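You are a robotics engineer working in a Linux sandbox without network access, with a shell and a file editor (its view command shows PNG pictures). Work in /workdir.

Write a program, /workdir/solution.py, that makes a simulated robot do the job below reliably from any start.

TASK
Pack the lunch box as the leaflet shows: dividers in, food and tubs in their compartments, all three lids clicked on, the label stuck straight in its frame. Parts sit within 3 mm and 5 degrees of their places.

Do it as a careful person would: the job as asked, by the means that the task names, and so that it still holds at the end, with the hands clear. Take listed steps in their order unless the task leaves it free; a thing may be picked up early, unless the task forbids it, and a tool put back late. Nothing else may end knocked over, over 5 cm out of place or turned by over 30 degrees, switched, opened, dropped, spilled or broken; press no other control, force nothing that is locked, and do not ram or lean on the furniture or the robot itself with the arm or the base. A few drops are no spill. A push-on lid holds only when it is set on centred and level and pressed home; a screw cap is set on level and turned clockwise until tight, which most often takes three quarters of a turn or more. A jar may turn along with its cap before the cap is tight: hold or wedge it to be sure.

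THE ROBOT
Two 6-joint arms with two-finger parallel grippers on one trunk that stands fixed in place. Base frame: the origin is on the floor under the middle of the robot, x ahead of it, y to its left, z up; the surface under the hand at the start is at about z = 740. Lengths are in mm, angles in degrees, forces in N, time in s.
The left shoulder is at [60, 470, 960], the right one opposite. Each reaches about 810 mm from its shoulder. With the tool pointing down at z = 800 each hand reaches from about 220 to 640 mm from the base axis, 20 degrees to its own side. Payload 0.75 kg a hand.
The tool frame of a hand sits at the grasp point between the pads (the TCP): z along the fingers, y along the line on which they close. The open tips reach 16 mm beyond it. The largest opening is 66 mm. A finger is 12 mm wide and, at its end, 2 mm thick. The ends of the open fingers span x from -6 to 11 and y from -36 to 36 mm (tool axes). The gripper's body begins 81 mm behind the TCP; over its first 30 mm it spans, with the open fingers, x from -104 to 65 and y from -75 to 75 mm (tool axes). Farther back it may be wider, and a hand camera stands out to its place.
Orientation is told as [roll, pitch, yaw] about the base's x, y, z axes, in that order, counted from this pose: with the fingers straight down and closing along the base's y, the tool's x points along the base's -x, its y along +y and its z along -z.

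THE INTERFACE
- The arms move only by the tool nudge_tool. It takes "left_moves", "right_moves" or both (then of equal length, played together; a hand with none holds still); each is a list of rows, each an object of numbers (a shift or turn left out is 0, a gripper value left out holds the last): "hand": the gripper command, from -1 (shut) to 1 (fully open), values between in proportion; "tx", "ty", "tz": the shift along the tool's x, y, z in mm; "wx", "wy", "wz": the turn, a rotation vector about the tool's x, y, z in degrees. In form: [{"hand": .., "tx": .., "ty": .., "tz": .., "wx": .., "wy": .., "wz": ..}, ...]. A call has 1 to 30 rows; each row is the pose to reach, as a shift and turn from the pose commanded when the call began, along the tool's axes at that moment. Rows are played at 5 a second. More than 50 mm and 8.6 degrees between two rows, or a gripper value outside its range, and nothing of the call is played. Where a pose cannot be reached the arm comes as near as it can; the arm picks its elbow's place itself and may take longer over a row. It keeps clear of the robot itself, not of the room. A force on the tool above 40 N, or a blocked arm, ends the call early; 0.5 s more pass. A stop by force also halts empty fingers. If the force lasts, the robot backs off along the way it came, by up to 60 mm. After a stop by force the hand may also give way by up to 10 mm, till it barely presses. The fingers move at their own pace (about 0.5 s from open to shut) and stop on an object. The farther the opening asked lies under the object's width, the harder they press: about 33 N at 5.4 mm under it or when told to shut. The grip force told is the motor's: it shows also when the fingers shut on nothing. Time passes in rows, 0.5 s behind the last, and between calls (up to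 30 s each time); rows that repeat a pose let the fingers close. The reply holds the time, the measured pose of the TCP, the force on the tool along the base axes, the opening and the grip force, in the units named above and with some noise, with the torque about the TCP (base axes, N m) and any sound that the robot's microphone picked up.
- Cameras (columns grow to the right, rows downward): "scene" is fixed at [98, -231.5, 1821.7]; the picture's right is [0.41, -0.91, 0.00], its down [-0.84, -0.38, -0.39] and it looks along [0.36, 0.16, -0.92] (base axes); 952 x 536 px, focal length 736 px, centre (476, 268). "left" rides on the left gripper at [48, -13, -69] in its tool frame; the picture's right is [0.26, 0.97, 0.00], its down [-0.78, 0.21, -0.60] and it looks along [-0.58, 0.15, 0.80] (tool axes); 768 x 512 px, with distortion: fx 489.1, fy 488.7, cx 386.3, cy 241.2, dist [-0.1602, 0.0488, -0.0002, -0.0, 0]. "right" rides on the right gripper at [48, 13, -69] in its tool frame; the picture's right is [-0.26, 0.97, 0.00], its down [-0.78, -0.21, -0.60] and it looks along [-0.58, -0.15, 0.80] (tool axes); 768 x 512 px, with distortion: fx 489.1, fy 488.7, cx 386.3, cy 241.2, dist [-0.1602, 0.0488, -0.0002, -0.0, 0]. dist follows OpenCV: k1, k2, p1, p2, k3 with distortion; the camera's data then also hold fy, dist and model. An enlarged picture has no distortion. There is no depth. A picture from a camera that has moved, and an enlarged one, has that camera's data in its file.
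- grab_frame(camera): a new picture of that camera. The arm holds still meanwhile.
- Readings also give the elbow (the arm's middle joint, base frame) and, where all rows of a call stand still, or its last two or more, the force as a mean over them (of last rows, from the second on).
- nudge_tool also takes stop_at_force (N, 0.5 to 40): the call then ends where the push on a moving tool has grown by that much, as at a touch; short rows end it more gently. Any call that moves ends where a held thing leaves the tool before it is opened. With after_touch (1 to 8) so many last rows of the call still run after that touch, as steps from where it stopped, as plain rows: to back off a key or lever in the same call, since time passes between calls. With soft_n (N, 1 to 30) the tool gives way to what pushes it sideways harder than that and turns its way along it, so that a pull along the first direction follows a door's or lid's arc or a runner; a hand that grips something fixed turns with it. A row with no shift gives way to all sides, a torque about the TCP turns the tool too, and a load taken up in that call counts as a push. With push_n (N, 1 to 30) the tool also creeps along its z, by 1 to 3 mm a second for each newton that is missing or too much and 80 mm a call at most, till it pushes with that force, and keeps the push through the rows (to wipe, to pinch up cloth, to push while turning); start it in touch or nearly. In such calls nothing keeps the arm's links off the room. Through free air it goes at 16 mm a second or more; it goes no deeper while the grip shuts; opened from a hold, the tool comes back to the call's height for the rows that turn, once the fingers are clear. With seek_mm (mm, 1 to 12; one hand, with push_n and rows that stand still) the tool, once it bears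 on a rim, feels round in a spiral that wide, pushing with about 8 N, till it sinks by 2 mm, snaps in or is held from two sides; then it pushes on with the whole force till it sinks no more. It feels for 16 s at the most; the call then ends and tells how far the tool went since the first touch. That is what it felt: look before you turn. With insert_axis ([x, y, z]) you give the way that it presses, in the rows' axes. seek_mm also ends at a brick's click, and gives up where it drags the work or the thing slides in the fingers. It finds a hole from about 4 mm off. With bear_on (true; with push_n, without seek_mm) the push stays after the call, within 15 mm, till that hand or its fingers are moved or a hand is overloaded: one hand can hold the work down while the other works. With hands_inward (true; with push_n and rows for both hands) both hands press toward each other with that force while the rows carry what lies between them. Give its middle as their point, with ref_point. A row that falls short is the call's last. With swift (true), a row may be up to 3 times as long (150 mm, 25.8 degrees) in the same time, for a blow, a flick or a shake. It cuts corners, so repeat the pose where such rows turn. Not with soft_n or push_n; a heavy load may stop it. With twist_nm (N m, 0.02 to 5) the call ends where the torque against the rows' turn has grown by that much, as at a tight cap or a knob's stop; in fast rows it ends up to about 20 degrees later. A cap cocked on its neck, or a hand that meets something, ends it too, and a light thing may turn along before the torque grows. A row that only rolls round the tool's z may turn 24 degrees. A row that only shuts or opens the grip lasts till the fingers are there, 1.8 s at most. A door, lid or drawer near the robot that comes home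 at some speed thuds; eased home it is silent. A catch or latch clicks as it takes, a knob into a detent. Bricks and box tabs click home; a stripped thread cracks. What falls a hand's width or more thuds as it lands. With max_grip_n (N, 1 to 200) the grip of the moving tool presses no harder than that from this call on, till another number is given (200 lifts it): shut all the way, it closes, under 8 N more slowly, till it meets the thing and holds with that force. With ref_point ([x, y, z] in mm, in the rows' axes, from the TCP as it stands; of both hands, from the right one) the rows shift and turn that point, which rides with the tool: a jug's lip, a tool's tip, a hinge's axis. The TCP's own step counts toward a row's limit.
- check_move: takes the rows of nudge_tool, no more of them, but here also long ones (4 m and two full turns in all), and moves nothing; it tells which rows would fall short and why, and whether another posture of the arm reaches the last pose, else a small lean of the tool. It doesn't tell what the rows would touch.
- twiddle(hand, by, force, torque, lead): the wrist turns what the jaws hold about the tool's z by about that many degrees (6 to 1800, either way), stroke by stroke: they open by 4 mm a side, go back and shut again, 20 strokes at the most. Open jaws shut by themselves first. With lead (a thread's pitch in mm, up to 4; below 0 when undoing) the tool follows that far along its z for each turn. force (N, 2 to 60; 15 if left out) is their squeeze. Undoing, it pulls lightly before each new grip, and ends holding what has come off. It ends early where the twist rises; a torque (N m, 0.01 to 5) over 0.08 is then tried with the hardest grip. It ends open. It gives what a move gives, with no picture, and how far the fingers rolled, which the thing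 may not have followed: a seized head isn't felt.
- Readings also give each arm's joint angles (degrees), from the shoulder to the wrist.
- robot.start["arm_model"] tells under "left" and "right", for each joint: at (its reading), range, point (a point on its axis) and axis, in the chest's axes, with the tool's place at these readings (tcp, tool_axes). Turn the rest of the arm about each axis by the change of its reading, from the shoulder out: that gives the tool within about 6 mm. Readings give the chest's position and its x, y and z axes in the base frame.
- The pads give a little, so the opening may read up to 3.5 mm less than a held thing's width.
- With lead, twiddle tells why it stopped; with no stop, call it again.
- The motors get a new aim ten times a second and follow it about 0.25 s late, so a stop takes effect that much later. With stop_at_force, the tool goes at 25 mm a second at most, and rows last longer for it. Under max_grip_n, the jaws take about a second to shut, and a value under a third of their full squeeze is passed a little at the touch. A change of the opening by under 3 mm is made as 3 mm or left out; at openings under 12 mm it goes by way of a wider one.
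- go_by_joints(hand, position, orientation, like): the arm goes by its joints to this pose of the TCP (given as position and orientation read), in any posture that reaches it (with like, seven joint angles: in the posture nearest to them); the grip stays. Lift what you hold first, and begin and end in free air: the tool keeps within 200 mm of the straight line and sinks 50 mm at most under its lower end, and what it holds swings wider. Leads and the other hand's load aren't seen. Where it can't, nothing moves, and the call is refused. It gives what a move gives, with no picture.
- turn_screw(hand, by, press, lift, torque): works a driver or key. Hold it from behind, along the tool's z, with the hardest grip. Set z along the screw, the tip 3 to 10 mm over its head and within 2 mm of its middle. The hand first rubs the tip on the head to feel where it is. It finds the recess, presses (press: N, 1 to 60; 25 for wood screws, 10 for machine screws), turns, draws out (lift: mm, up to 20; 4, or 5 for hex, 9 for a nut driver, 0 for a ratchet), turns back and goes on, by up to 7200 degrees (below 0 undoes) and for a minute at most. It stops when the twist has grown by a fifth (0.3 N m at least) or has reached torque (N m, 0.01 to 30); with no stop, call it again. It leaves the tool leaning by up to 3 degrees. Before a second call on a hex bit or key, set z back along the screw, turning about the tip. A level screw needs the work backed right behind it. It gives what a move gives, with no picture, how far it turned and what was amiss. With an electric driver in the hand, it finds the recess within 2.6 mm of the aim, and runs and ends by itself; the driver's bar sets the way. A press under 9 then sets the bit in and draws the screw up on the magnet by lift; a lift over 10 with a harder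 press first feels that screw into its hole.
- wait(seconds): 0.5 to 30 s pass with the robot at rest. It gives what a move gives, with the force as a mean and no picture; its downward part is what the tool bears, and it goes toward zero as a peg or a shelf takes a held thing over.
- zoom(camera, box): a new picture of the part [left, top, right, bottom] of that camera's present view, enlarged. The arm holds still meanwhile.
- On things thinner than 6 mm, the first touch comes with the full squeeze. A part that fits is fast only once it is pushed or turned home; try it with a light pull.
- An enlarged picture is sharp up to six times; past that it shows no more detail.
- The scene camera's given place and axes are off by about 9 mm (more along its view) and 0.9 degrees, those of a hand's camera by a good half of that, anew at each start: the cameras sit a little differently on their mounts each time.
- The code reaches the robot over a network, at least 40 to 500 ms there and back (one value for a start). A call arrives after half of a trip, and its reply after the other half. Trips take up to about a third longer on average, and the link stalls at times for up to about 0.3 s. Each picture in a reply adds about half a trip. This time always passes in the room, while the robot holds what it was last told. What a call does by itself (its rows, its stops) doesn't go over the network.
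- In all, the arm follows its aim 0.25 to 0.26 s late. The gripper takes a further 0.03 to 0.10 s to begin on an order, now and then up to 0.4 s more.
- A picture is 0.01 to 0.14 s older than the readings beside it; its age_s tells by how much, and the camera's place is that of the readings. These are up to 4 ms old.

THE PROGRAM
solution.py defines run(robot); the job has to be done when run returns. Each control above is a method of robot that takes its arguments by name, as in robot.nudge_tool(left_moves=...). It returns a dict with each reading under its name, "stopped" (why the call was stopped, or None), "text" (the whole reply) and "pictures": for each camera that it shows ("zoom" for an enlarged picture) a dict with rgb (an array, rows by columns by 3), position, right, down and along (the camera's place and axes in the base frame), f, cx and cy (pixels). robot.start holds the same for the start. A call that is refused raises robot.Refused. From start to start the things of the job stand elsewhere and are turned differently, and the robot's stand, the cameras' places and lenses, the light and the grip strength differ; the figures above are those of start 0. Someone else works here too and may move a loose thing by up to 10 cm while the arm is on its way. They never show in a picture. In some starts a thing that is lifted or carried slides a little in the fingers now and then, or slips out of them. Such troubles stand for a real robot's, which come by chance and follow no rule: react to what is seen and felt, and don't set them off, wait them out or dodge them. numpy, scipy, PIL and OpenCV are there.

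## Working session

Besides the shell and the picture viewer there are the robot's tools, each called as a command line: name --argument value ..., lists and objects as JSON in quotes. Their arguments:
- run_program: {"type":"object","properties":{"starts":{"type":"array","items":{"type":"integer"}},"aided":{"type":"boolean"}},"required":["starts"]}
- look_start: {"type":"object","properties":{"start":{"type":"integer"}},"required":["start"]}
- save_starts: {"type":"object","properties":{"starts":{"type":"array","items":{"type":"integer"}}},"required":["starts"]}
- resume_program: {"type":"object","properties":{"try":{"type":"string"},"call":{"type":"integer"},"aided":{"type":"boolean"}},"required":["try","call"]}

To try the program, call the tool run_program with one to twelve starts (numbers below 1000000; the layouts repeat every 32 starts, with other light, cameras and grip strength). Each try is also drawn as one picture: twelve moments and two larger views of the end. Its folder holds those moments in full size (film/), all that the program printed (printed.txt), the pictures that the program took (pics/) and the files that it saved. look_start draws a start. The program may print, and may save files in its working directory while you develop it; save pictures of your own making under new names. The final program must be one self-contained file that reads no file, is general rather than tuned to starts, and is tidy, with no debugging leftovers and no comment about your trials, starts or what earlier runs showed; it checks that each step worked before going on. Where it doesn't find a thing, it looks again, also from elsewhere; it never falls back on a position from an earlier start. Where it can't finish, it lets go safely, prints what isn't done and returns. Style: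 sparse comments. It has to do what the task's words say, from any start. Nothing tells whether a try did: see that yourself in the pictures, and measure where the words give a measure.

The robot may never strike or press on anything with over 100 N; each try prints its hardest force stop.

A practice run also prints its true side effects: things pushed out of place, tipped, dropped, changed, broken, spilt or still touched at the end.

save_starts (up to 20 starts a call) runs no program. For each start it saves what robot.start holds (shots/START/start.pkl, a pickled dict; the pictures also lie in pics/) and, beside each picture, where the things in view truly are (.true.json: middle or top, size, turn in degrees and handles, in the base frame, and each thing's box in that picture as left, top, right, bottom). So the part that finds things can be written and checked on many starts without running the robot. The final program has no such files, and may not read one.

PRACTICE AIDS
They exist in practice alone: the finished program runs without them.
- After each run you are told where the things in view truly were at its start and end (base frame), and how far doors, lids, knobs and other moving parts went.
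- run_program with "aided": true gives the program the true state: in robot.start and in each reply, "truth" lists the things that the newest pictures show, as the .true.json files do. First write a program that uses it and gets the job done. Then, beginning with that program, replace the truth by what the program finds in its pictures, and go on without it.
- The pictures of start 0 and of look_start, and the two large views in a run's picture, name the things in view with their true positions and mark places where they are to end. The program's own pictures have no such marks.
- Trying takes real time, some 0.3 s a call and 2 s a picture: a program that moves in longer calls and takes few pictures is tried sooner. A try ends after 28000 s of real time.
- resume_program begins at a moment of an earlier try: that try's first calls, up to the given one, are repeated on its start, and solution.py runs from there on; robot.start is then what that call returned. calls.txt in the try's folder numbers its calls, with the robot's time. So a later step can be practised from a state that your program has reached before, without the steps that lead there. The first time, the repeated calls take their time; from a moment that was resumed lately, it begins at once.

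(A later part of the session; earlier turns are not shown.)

```bash
cd /workdir && wc -l src/*.py && cat src/10_core.py src/20_arm.py
```

```text
   291 src/10_core.py
   252 src/20_arm.py
   220 src/30_calib.py
   288 src/40_things.py
   163 src/50_plan.py
   297 src/60_cell.py
   357 src/70_job.py
   295 src/80_lids.py
  2163 total
"""Packs the lunch box: dividers, food, tubs, three lids and the label."""
import copy
import functools
import itertools

import cv2
import numpy as np
from scipy.ndimage import gaussian_filter1d, map_coordinates, maximum_filter1d

TABLE = 740.0
UP = np.array([0.0, 0.0, 1.0])
DOWNWARD = np.diag([-1.0, 1.0, -1.0])


class Failed(Exception):
    pass


class Mishap(Failed):
    """A step went wrong in a way that a new look and a new try may mend."""


def unit(v):
    v = np.asarray(v, float)
    return v / (np.linalg.norm(v, axis=-1, keepdims=True) + 1e-12)


def norm(v):
    return float(np.linalg.norm(v))


def wrap(angle, period=360.0):
    return (angle + period / 2) % period - period / 2


def rot(vector):
    """Rotation matrix of a rotation vector in degrees."""
    return cv2.Rodrigues(np.radians(np.asarray(vector, float)))[0]


def rotvec(R):
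    sine = np.array([R[2, 1] - R[1, 2], R[0, 2] - R[2, 0], R[1, 0] - R[0, 1]]) / 2
    angle = np.arctan2(norm(sine), (np.trace(R) - 1) / 2)
    if angle > 3.0:
        return np.degrees(cv2.Rodrigues(np.ascontiguousarray(R))[0].ravel())
    return np.degrees(angle) * unit(sine)


def rx(angle):
    return rot([angle, 0, 0])


def ry(angle):
    return rot([0, angle, 0])


def rz(angle):
    return rot([0, 0, angle])


def bearing(v):
    return float(np.degrees(np.arctan2(v[1], v[0])))


def heading(angle):
    return np.array([np.cos(np.radians(angle)), np.sin(np.radians(angle)), 0.0])


class Pose:
    def __init__(self, p=(0, 0, 0), R=np.eye(3)):
        self.p, self.R = np.array(p, float), np.array(R, float)

    def __mul__(self, other):
        return Pose(self.p + self.R @ other.p, self.R @ other.R)

    def __call__(self, points):
        return np.asarray(points, float) @ self.R.T + self.p

    def inv(self):
        return Pose(-self.R.T @ self.p, self.R.T)

    def shifted(self, shift):
        return Pose(self.p + shift, self.R)

    def up(self, height):
        return self.shifted(UP * height)

    def nudged(self, x):
        """Shifted by x[:3] and turned about its own origin by x[3:], in the outer axes."""
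        return Pose(self.p + x[:3], rot(x[3:6]) @ self.R)

    def to(self, other):
        return np.r_[other.p - self.p, rotvec(other.R @ self.R.T)]

    def toward(self, other, part):
        return self.nudged(self.to(other) * part)

    @property
    def yaw(self):
        return bearing(self.R[:, 0])

    @property
    def tilt(self):
        return float(np.degrees(np.arccos(np.clip(self.R[2, 2], -1, 1))))


def standing(x, y, z, yaw=0.0):
    return Pose([x, y, z], rz(yaw))


def solve(residual, x, sigma, mean=None, scale=None, rounds=4):
    """Gauss-Newton with a Gaussian prior and, given a scale, Cauchy weights. Returns x and the data's information."""
    x = np.array(x, float)
    mean = np.zeros(len(x)) if mean is None else mean
    prior = 1 / np.asarray(sigma, float) ** 2
    for _ in range(rounds):
        r = residual(x)
        J = np.column_stack([(residual(x + step) - r) / 0.01 for step in 0.01 * np.eye(len(x))])
        dx = np.zeros(len(x))
        for _ in range(1 if scale is None else 4):
            w = np.ones(len(r)) if scale is None else 1 / (1 + ((r + J @ dx) / scale) ** 2)
            info = J.T @ (J * w[:, None])
            dx = -np.linalg.solve(info + np.diag(prior), J.T @ (w * r) + prior * (x - mean))
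        x += dx
        if np.abs(dx).max() < 0.02:
            break
    return x, info


# ---------------------------------------------------------------- pictures

def told_pose(picture):
    u, _, vt = np.linalg.svd(np.array([picture["right"], picture["down"], picture["along"]], float).T)
    return Pose(picture["position"], u @ vt)


class View:
    """A picture with the calibrated pose of its camera."""

    def __init__(self, picture, pose, white=(1, 1, 1)):
        self.pose, self.white = pose, np.array(white, float)
        self.rgb = picture["rgb"].astype(np.float32) / np.float32(white)
        self.f = np.array([picture["f"], picture.get("fy", picture["f"])], float)
        self.centre = np.array([picture["cx"], picture["cy"]], float)
        self.dist = np.array(picture.get("dist", np.zeros(5)), float)
        self.size = np.array(self.rgb.shape[1::-1])
        self.grey = self.rgb.mean(2)
        self.hidden = np.zeros(self.grey.shape, bool)
        self.brightness = self.table_brightness()

    def table_brightness(self):
        rgb = self.rgb[::4, ::4].reshape(-1, 3)
        level = rgb.mean(1)
        plain = (np.ptp(rgb, axis=1) < 0.15 * level) & (level > 0.5 * np.percentile(level, 85))
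        return float(np.percentile(level[plain], 40)) if plain.sum() > 50 else float(np.percentile(level, 70))

    def hide(self, points, margin=3):
        """Marks what a convex body covers."""
        ahead = (points - self.pose.p) @ self.pose.R[:, 2] > 5
        if ahead.sum() > 2:
            hull = cv2.convexHull(np.int32(np.clip(np.round(self.project(points[ahead])), -9000, 9000)))
            cv2.fillConvexPoly(self.hidden.view(np.uint8), hull, 1)
            cv2.polylines(self.hidden.view(np.uint8), [hull], True, 1, int(2 * margin) + 1)

    def warp(self, r2):
        return 1 + r2 * (self.dist[0] + r2 * (self.dist[1] + r2 * self.dist[4]))

    def project(self, points, pose=None):
        pose = pose or self.pose
        local = (np.asarray(points, float) - pose.p) @ pose.R
        xy = local[..., :2] / np.maximum(local[..., 2:], 1.0)
        return xy * self.warp(np.minimum((xy ** 2).sum(-1, keepdims=True), 2.0)) * self.f + self.centre

    def rays(self, uv):
        seen = xy = (np.asarray(uv, float) - self.centre) / self.f
        for _ in range(10):
            xy = seen / self.warp((xy ** 2).sum(-1, keepdims=True))
        return unit(np.concatenate([xy, np.ones_like(xy[..., :1])], -1) @ self.pose.R.T)

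    def on_level(self, uv, z):
        rays = self.rays(uv)
        return self.pose.p + rays * (z - self.pose.p[2]) / np.minimum(rays[..., 2:], -0.05)

    def sample(self, image, uv, outside=np.nan):
        return map_coordinates(image, [uv[..., 1], uv[..., 0]], order=1, cval=outside)

    def shows(self, points, margin=3):
        uv = self.project(points)
        inside = ((uv >= margin) & (uv < self.size - 1 - margin)).all(-1)
        col, row = np.moveaxis(np.clip(np.round(uv), 0, self.size - 1).astype(int), -1, 0)
        return inside & ~self.hidden[row, col]

    def pixels_per_mm(self, point):
        return self.f[0] / max((point - self.pose.p) @ self.pose.R[:, 2], 20.0)

    def ridges(self, width, point):
        """A copy that keeps only what is brighter than its ground and, near a point, narrower than this."""
        view, size = copy.copy(self), 2 * int(width * self.pixels_per_mm(point) / 2) + 1
        smooth = cv2.GaussianBlur(self.rgb, (0, 0), 0.8) + 10
        ground = cv2.morphologyEx(smooth, cv2.MORPH_OPEN, cv2.getStructuringElement(cv2.MORPH_ELLIPSE, (size, size)))
        view.rgb, view.brightness = np.log(smooth / ground), 0.3
        view.grey = view.rgb.mean(2)
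        return view

    def flat(self, image, centre, half, z, step):
        """The image as seen from above on the level z; rows run along x, columns along y."""
        xs, ys = (c + np.arange(-h, h + step / 2, step) for c, h in zip(centre, np.broadcast_to(half, 2)))
        grid = np.stack(np.broadcast_arrays(xs[:, None], ys[None], z), -1)
        blur = step * self.pixels_per_mm(grid[len(xs) // 2, len(ys) // 2]) / 2.5
        if blur > 0.6:
            image = cv2.GaussianBlur(image, (0, 0), blur)
        top = cv2.remap(image, self.project(grid).astype(np.float32), None, cv2.INTER_LINEAR,
                        borderMode=cv2.BORDER_REPLICATE)
        return top, self.shows(grid, 1), grid

    def edges(self, image, outline, reach, least, pose=None):
        """Where the image falls, going outward, within reach pixels of each point of an outline."""
        points, outward, along = outline
        uv = self.project(points, pose)
        tangent = unit(self.project(points + 0.3 * along, pose) - uv)
        normal = tangent[:, ::-1] * [1, -1]
        normal *= np.where(((self.project(points + 0.3 * outward, pose) - uv) * normal).sum(1) < 0, -1, 1)[:, None]
        offsets = np.arange(-reach - 3, reach + 3.01, 0.5)
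        line = uv[:, None] + offsets[None, :, None] * normal[:, None]
        profile = self.sample(image, line)
        unseen = np.isnan(profile) | (self.sample(self.hidden.view(np.uint8), line, 1) > 0)
        fall = -2 * gaussian_filter1d(np.nan_to_num(profile), 1.5, axis=1, order=1)
        unseen = maximum_filter1d(unseen, 11, axis=1)
        fall[unseen] = 0
        peak = (fall > np.roll(fall, 1, 1)) & (fall >= np.roll(fall, -1, 1)) & (np.abs(offsets) <= reach)
        best = np.clip((fall * peak * (1 - 0.5 * (offsets / (reach + 1)) ** 2)).argmax(1), 1, len(offsets) - 2)
        k = np.arange(len(best))
        a, b, c = fall[k, best - 1], fall[k, best], fall[k, best + 1]
        found = peak[k, best] & (b > least) & (a > 0) & (c > 0)
        offset = offsets[best] + np.clip(0.25 * (a - c) / np.minimum(a - 2 * b + c, -1e-9), -0.5, 0.5)
        return found, uv + offset[:, None] * normal, normal, ~unseen[:, len(offsets) // 2]


def segment(start, end, outward, step):
    start, end = np.array(start, float), np.array(end, float)
    n = max(2, int(norm(end - start) / step) + 1)
    return np.stack([np.linspace(start, end, n), np.tile(outward, (n, 1)), np.tile(unit(end - start), (n, 1))])


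def joined(parts):
    return np.concatenate(list(parts), 1)


def rectangle(a, b, z, corner, step):
    return joined([segment([corner - a, s * b, z], [a - corner, s * b, z], [0, s, 0], step) for s in (1, -1)]
                  + [segment([s * a, corner - b, z], [s * a, b - corner, z], [s, 0, 0], step) for s in (1, -1)])


def frame_marks(a, b, z, corner=2, step=2):
    """Both edges of a bright line round a rectangle."""
    inner = rectangle(a - 2.4, b - 2.4, z, corner, step)
    inner[1] *= -1
    return joined([rectangle(a, b, z, corner, step), inner])


def circle(radius, z, n=60):
    outward = np.array([heading(a) for a in np.arange(n) * 360 / n])
    return np.stack([outward * radius + UP * z, outward, np.cross(UP, outward)])


def placed(pose, outline):
    return np.stack([pose(outline[0]), outline[1] @ pose.R.T, outline[2] @ pose.R.T])


def fit_edges(parts, sigma, reaches, x=None, slack=0.6):
    """Fits parameters so that outlines meet the edges in pictures.

    Each part is (view, image, least step, outline as a function of the parameters). Returns the parameters,
    their information, how many points lie on an edge and how many are in sight.
    """
    x = np.zeros(len(sigma)) if x is None else x
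    info, hits, in_sight = np.zeros((len(x), len(x))), 0, 0
    for reach in reaches:
        marks = [view.edges(image, outline(x), reach, least) for view, image, least, outline in parts]
        scale = max(slack, reach / 5)

        def residual(y):
            return np.concatenate([((part[0].project(part[3](y)[0][ok]) - uv[ok]) * normal[ok]).sum(1)
                                   for part, (ok, uv, normal, _) in zip(parts, marks)]) / scale

        in_sight = sum(int(mark[3].sum()) for mark in marks)
        if sum(mark[0].sum() for mark in marks) < 4:
            return x, 0 * info, 0, in_sight
        x, info = solve(residual, x, sigma, scale=1.0, rounds=2)
        hits = int((np.abs(residual(x)) < 2).sum())
    return x, info, hits, in_sight


# ---------------------------------------------------------------- arms

JOINTS = [0, 1, 3, 4, 5, 6]
# Half the play that friction leaves between a joint and its command, in degrees.
PLAY = np.array([0.27, 0.7, 0.48, 0.08, 0.18, 0.38])
# The joints' stiffness in N m a degree.
STIFFNESS = np.array([0.75, 4.6, 4.0, 0.4, 0.65, 0.3])
READY = np.array([-15.0, -25.0, 113.0, 0.0, 92.0, 0.0])
ASIDE = READY - [40, 0, 0, 0, 0, 0]
OPENING = 66.0


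class Arm:
    """One arm. Poses are true ones unless called told; joint angles are as read."""

    def __init__(self, robot, side):
        self.robot, self.side = robot, side
        model = robot.start["arm_model"][side]
        points = np.array(model["point"], float)
        self.sense = 1 if model["axis"][0][2] > 0 else -1
        self.shoulder = points[1] + np.round(robot.start["chest position"])
        self.upper, self.fore = norm(points[3] - points[1]), norm(points[5] - points[3])
        self.hand = norm(model["tcp"] - points[5])
        elbow = points[3] - points[1]
        self.crook = np.degrees(np.arctan2(elbow @ heading(self.sense * model["at"][0]), elbow[2])) - model["at"][1]
        self.limits = np.array(model["range"], float)[JOINTS]
        self.offset = self.calibrated = np.zeros(6)
        self.rise = 0.0
        self.snaps = 0
        self.read(robot.start)
        self.command = self.q.copy()
        self.told_mount = self.told(self.q).inv() * told_pose(robot.start["pictures"][side])
        self.mount = self.told_mount
        self.play = PLAY.copy()
        self.white = np.ones(3)
        self.gap = OPENING

    def told(self, q):
        swing = rz(self.sense * q[0])
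        fore = swing @ ry(q[1] + q[2])
        R = fore @ rz(self.sense * q[3]) @ ry(q[4]) @ rz(self.sense * q[5])
        upper = swing @ ry(q[1] + self.crook)
        return Pose(self.shoulder + self.upper * upper[:, 2] + self.fore * fore[:, 2] + self.hand * R[:, 2], R)

    def told_joints(self, pose, near):
        """The joint angles nearest to near, and by how far the wrist stays inside the arm's reach."""
        wrist = pose.p - self.hand * pose.R[:, 2] - self.shoulder
        span = norm(wrist)
        spare = self.upper + self.fore - span
        span = np.clip(span, 50, self.upper + self.fore - 0.01)
        lift = np.degrees(np.arccos((self.upper ** 2 + span ** 2 - self.fore ** 2) / (2 * self.upper * span)))
        bend = np.degrees(np.arccos((span ** 2 - self.upper ** 2 - self.fore ** 2) / (2 * self.upper * self.fore)))
        swing = bearing(wrist)
        shoulder = np.degrees(np.arctan2(norm(wrist[:2]), wrist[2])) - lift - self.crook
        elbow = bend + self.crook
        M = (rz(swing) @ ry(shoulder + elbow)).T @ pose.R
        options = []
        for s in (1, -1):
            roll = bearing(s * M[:2, 2])
            pitch = s * np.degrees(np.arccos(np.clip(M[2, 2], -1, 1)))
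            spin = bearing(((rz(roll) @ ry(pitch)).T @ M)[:, 0])
            options.append(np.array([self.sense * swing, shoulder, elbow, self.sense * roll, pitch, self.sense * spin]))
        return min(options, key=lambda q: abs(wrap(q[3] - near[3]))), spare

    def forward(self, q):
        return self.told(q + self.offset).up(self.rise)

    def joints(self, pose, near=None, spare=8.0, margin=4.0):
        """Joint angles for a pose, or None where it is out of reach."""
        q, left = self.told_joints(pose.up(-self.rise), np.zeros(6) if near is None else near)
        q = q - self.offset
        inside = (q > self.limits[:, 0] + margin) & (q < self.limits[:, 1] - margin)
        return q if left >= spare and inside.all() else None

    def read(self, reply):
        roll, pitch, yaw = reply[self.side + "_orientation"]
        pose = Pose(reply[self.side + "_position"], rz(yaw) @ ry(pitch) @ rx(roll) @ DOWNWARD)
        angles = np.array(reply[self.side + "_joint angles"], float)[JOINTS]
        self.q = self.told_joints(pose, angles)[0] if abs(angles[4]) > 8 else angles
        self.width = reply[self.side + "_width"]
        self.force = np.array(reply[self.side + "_ft_force"], float)
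        self.snaps += "snap" in str(reply.get("heard"))
        self.reply = reply

    @property
    def pose(self):
        return self.forward(self.q)

    def play_at(self, q):
        """The shoulder's friction grows with its load."""
        wrist = self.upper * np.sin(np.radians(q[1] + self.crook)) + self.fore * np.sin(np.radians(q[1] + q[2]))
        return self.play * [1, 0.2 + 0.8 * abs(wrist) / 450, 1, 1, 1, 1]

    def send(self, commands, gap=None, **options):
        """Plays joint commands as rows. Returns whether all were played."""
        if gap is not None:
            self.gap = gap
        steps, last = [], self.command
        for command in commands:
            change = self.told(last).to(self.told(command))
            n = int(max(norm(change[:3]) / 45, norm(change[3:]) / 8)) + 1
            steps += [last + (command - last) * k / n for k in range(1, n + 1)]
            last = command
        over = next((k for k, q in enumerate(steps) if q[4] * self.command[4] < 0), None)
        if over is None:
            return self.play_rows(steps, gap, options)
        bent = [k for k, q in enumerate(steps) if abs(q[4]) > 8]
        before = max([k for k in bent if k < over], default=-1)
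        after = min([k for k in bent if k >= over], default=len(steps) - 1)
        return (self.play_rows(steps[:before + 1], gap, options) and self.flip_wrist(steps[before + 1:after + 1])
                and self.send(steps[after + 1:], gap, **options))

    def flip_wrist(self, steps):
        """Passes the stretched wrist, where rows don't say which way it shall bend."""
        q, pose = steps[-1], self.told(steps[-1])
        M = pose.R @ DOWNWARD
        angles = np.degrees([np.arctan2(M[2, 1], M[2, 2]), -np.arcsin(M[2, 0]), np.arctan2(M[1, 0], M[0, 0])])
        try:
            self.read(self.robot.go_by_joints(hand=self.side, position=pose.p.tolist(), orientation=angles.tolist(),
                                              like=np.insert(q, 2, 0.0).tolist()))
        except self.robot.Refused:
            self.play_rows(steps, None, {})
        done = not self.reply["stopped"] and np.abs(self.q - q).max() < 20
        self.command = q.copy() if done else self.q.copy()
        return done

    def play_rows(self, steps, gap, options):
        for first in range(0, len(steps), 30):
            base, rows = self.told(self.command).inv(), []
            for command in steps[first:first + 30]:
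                step = base * self.told(command)
                row = dict(zip(("tx", "ty", "tz", "wx", "wy", "wz"), map(float, np.r_[step.p, rotvec(step.R)])))
                rows.append(row if gap is None else dict(row, hand=float(np.clip(2 * gap / OPENING - 1, -1, 1))))
            reply = self.robot.nudge_tool(**{self.side + "_moves": rows}, **options)
            self.read(reply)
            if reply["stopped"] or "out of reach" in reply["text"]:
                self.command = self.q.copy()
                return False
            self.command = steps[first:first + 30][-1].copy()
        return True

    def track(self, path, gap=None, free=True, **options):
        """Follows joint angles, leading each joint by its play. In free air the lead is checked against the readings."""
        lead, last, commands = self.command - self.q, self.q, []
        lead = np.clip(lead, -self.play_at(last), self.play_at(last))
        for q in path:
            lead = lead + (np.sign(q - last) * self.play_at(q) - lead) * np.minimum(1, np.abs(q - last) / 0.06)
            commands.append(q + lead)
            last = q
        start = self.q
        done = self.send(commands, gap, **options)
        if done and free:
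            play, lag = self.play_at(self.q), self.command - self.q
            sliding = (np.abs(self.q - start) > 0.1) & (np.abs(lead) > 0.9 * play)
            self.command = self.q + np.where(sliding, (lag + lead) / 2, np.clip(lag, -1.2 * play, 1.2 * play))
        return done

    def line(self, goal, speed=120.0, near=None):
        """Joint angles along a straight line, from here or from the posture near, easing in and out."""
        path, near = [], self.q if near is None else near
        start = self.forward(near)
        change = start.to(goal)
        for part in eased(max(norm(change[:3]) / speed, norm(change[3:]) / (speed / 4))):
            near = self.joints(start.nudged(change * part), near, 0.5, 0.0)
            if near is None:
                raise Failed("the %s hand can't reach along a straight line" % self.side)
            path.append(near)
        return path

    def go(self, *goals, speed=120.0, gap=None, **options):
        path = []
        for goal in goals:
            path += self.line(goal, speed, path[-1] if path else None)
        return self.track(path, gap, **options)

    def arc(self, start, end, lift=0.0):
        """Joint angles along a way by the joints, on which the shoulder lifts by some degrees."""
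        seconds = max(norm(self.forward(start).p - self.forward(end).p) / 200, np.abs(end - start).max() / 38, lift / 8)
        hump = lift * np.array([0, -1, 0, 0, 1, 0])
        return [start + (end - start) * part + hump * np.sin(np.pi * min(part, 1)) ** 0.6 for part in eased(seconds)]

    def swing(self, q, gap=None):
        return self.track(self.arc(self.q, q), gap)

    def settle(self, goal, within=0.8, point=(0, 0, 0), height=1.2, turn=0.8, patience=10):
        """Corrects in free air until a point of the tool is where the goal has it; the demands ease with each try.

        Joints that have arrived are left in the middle of their play, where they keep still.
        """
        target = self.joints(goal, self.q, 0.5, 0.0)
        if target is None:
            raise Failed("the %s hand can't reach its place" % self.side)
        stuck = np.zeros(6)
        for k in range(patience + 9):
            start, play, at = self.q, self.play_at(self.q), self.pose(point)
            error, slack = goal(point) - at, 1 + 0.07 * k + 0.2 * max(0, k - patience)
            if max(norm(error[:2]) / within, abs(error[2]) / height, norm(self.pose.to(goal)[3:]) / turn) <= slack:
                return
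            J = np.column_stack([(self.forward(start + step)(point) - at) / 0.01 for step in 0.01 * np.eye(6)])
            miss = target - start
            miss[3:] *= np.abs(miss[3:]) > 0.6 * turn
            rest = error - J @ miss
            miss[:3] += np.linalg.solve(J[:, :3].T @ J[:, :3] + 2 * np.eye(3), J[:, :3].T @ rest)
            effect = np.linalg.norm(J * np.array([1 / within, 1 / within, 1 / height])[:, None], axis=0)
            sense = np.sign(miss) * (np.abs(miss) * np.maximum(effect, 1 / turn) > 0.4)
            lead = np.maximum(sense * (self.command - start) + 0.25 * play * (stuck == sense), 0.6 * play)
            self.send([start + 0.8 * miss * np.abs(sense) + sense * np.minimum(lead, 2.2 * play)])
            stuck = sense * (sense * (self.q - start) < 0.3 * np.abs(miss))

    def pressing(self, q, point, force):
        """The command under which a point of the tool, held up in the posture q, pushes straight down with this force."""
        lever = np.array([self.forward(q)(point)[2] - self.forward(q + step)(point)[2] for step in 0.01 * np.eye(6)])
        lever = np.degrees(lever / 0.01) / 1000
        return q + force * lever / STIFFNESS + self.play_at(q) * np.clip(lever / 0.03, -1, 1)

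    def feel_play(self):
        """Measures the joints' play by moving them to and fro."""
        home, lags = self.command.copy(), []
        for sense in (1, -1, 1):
            goal = home + sense * 2.0 * np.array([1, -1, 1, 1, -1, 1])
            self.send([self.command + (goal - self.command) * part for part in np.linspace(0.1, 1, 10)])
            lags.append(self.command - self.q)
        first = (lags[0] + lags[2]) / 2
        felt = np.abs(first - lags[1]) / 2 / (self.play_at(self.q) / self.play)
        self.play = np.clip(0.7 * felt + 0.3 * PLAY, 0.5 * PLAY, 1.8 * PLAY)
        self.command = self.command - (first + lags[1]) / 2

    def set_gap(self, gap, force=200.0):
        """Opens or shuts the fingers while the arm holds still."""
        self.send([self.command], gap, max_grip_n=force)
        return self.width

    def relax(self):
        self.send([self.q.copy()])

    def picture(self):
        picture = self.robot.grab_frame(camera=self.side)["pictures"][self.side]
        if abs(self.q[4]) > 8:
            self.q = self.told_joints(told_pose(picture) * self.told_mount.inv(), self.q)[0]
        return picture


def eased(seconds):
    """Parts of a way, one a row, for a move that would take this long at its top speed."""
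    if seconds <= 0.2:
        return np.array([1.0]) if seconds < 0.05 else np.array([0.7, 1.0])
    ramp = [0.3, 0.65] if seconds > 0.6 else [0.5]
    tail = [0.7, 0.42, 0.2, 0.07] if seconds > 0.6 else [0.5, 0.15]
    steps = np.array(ramp + [1.0] * max(0, int(np.ceil(5 * seconds - sum(ramp) - sum(tail)))) + tail)
    return np.cumsum(steps) / steps.sum()
```

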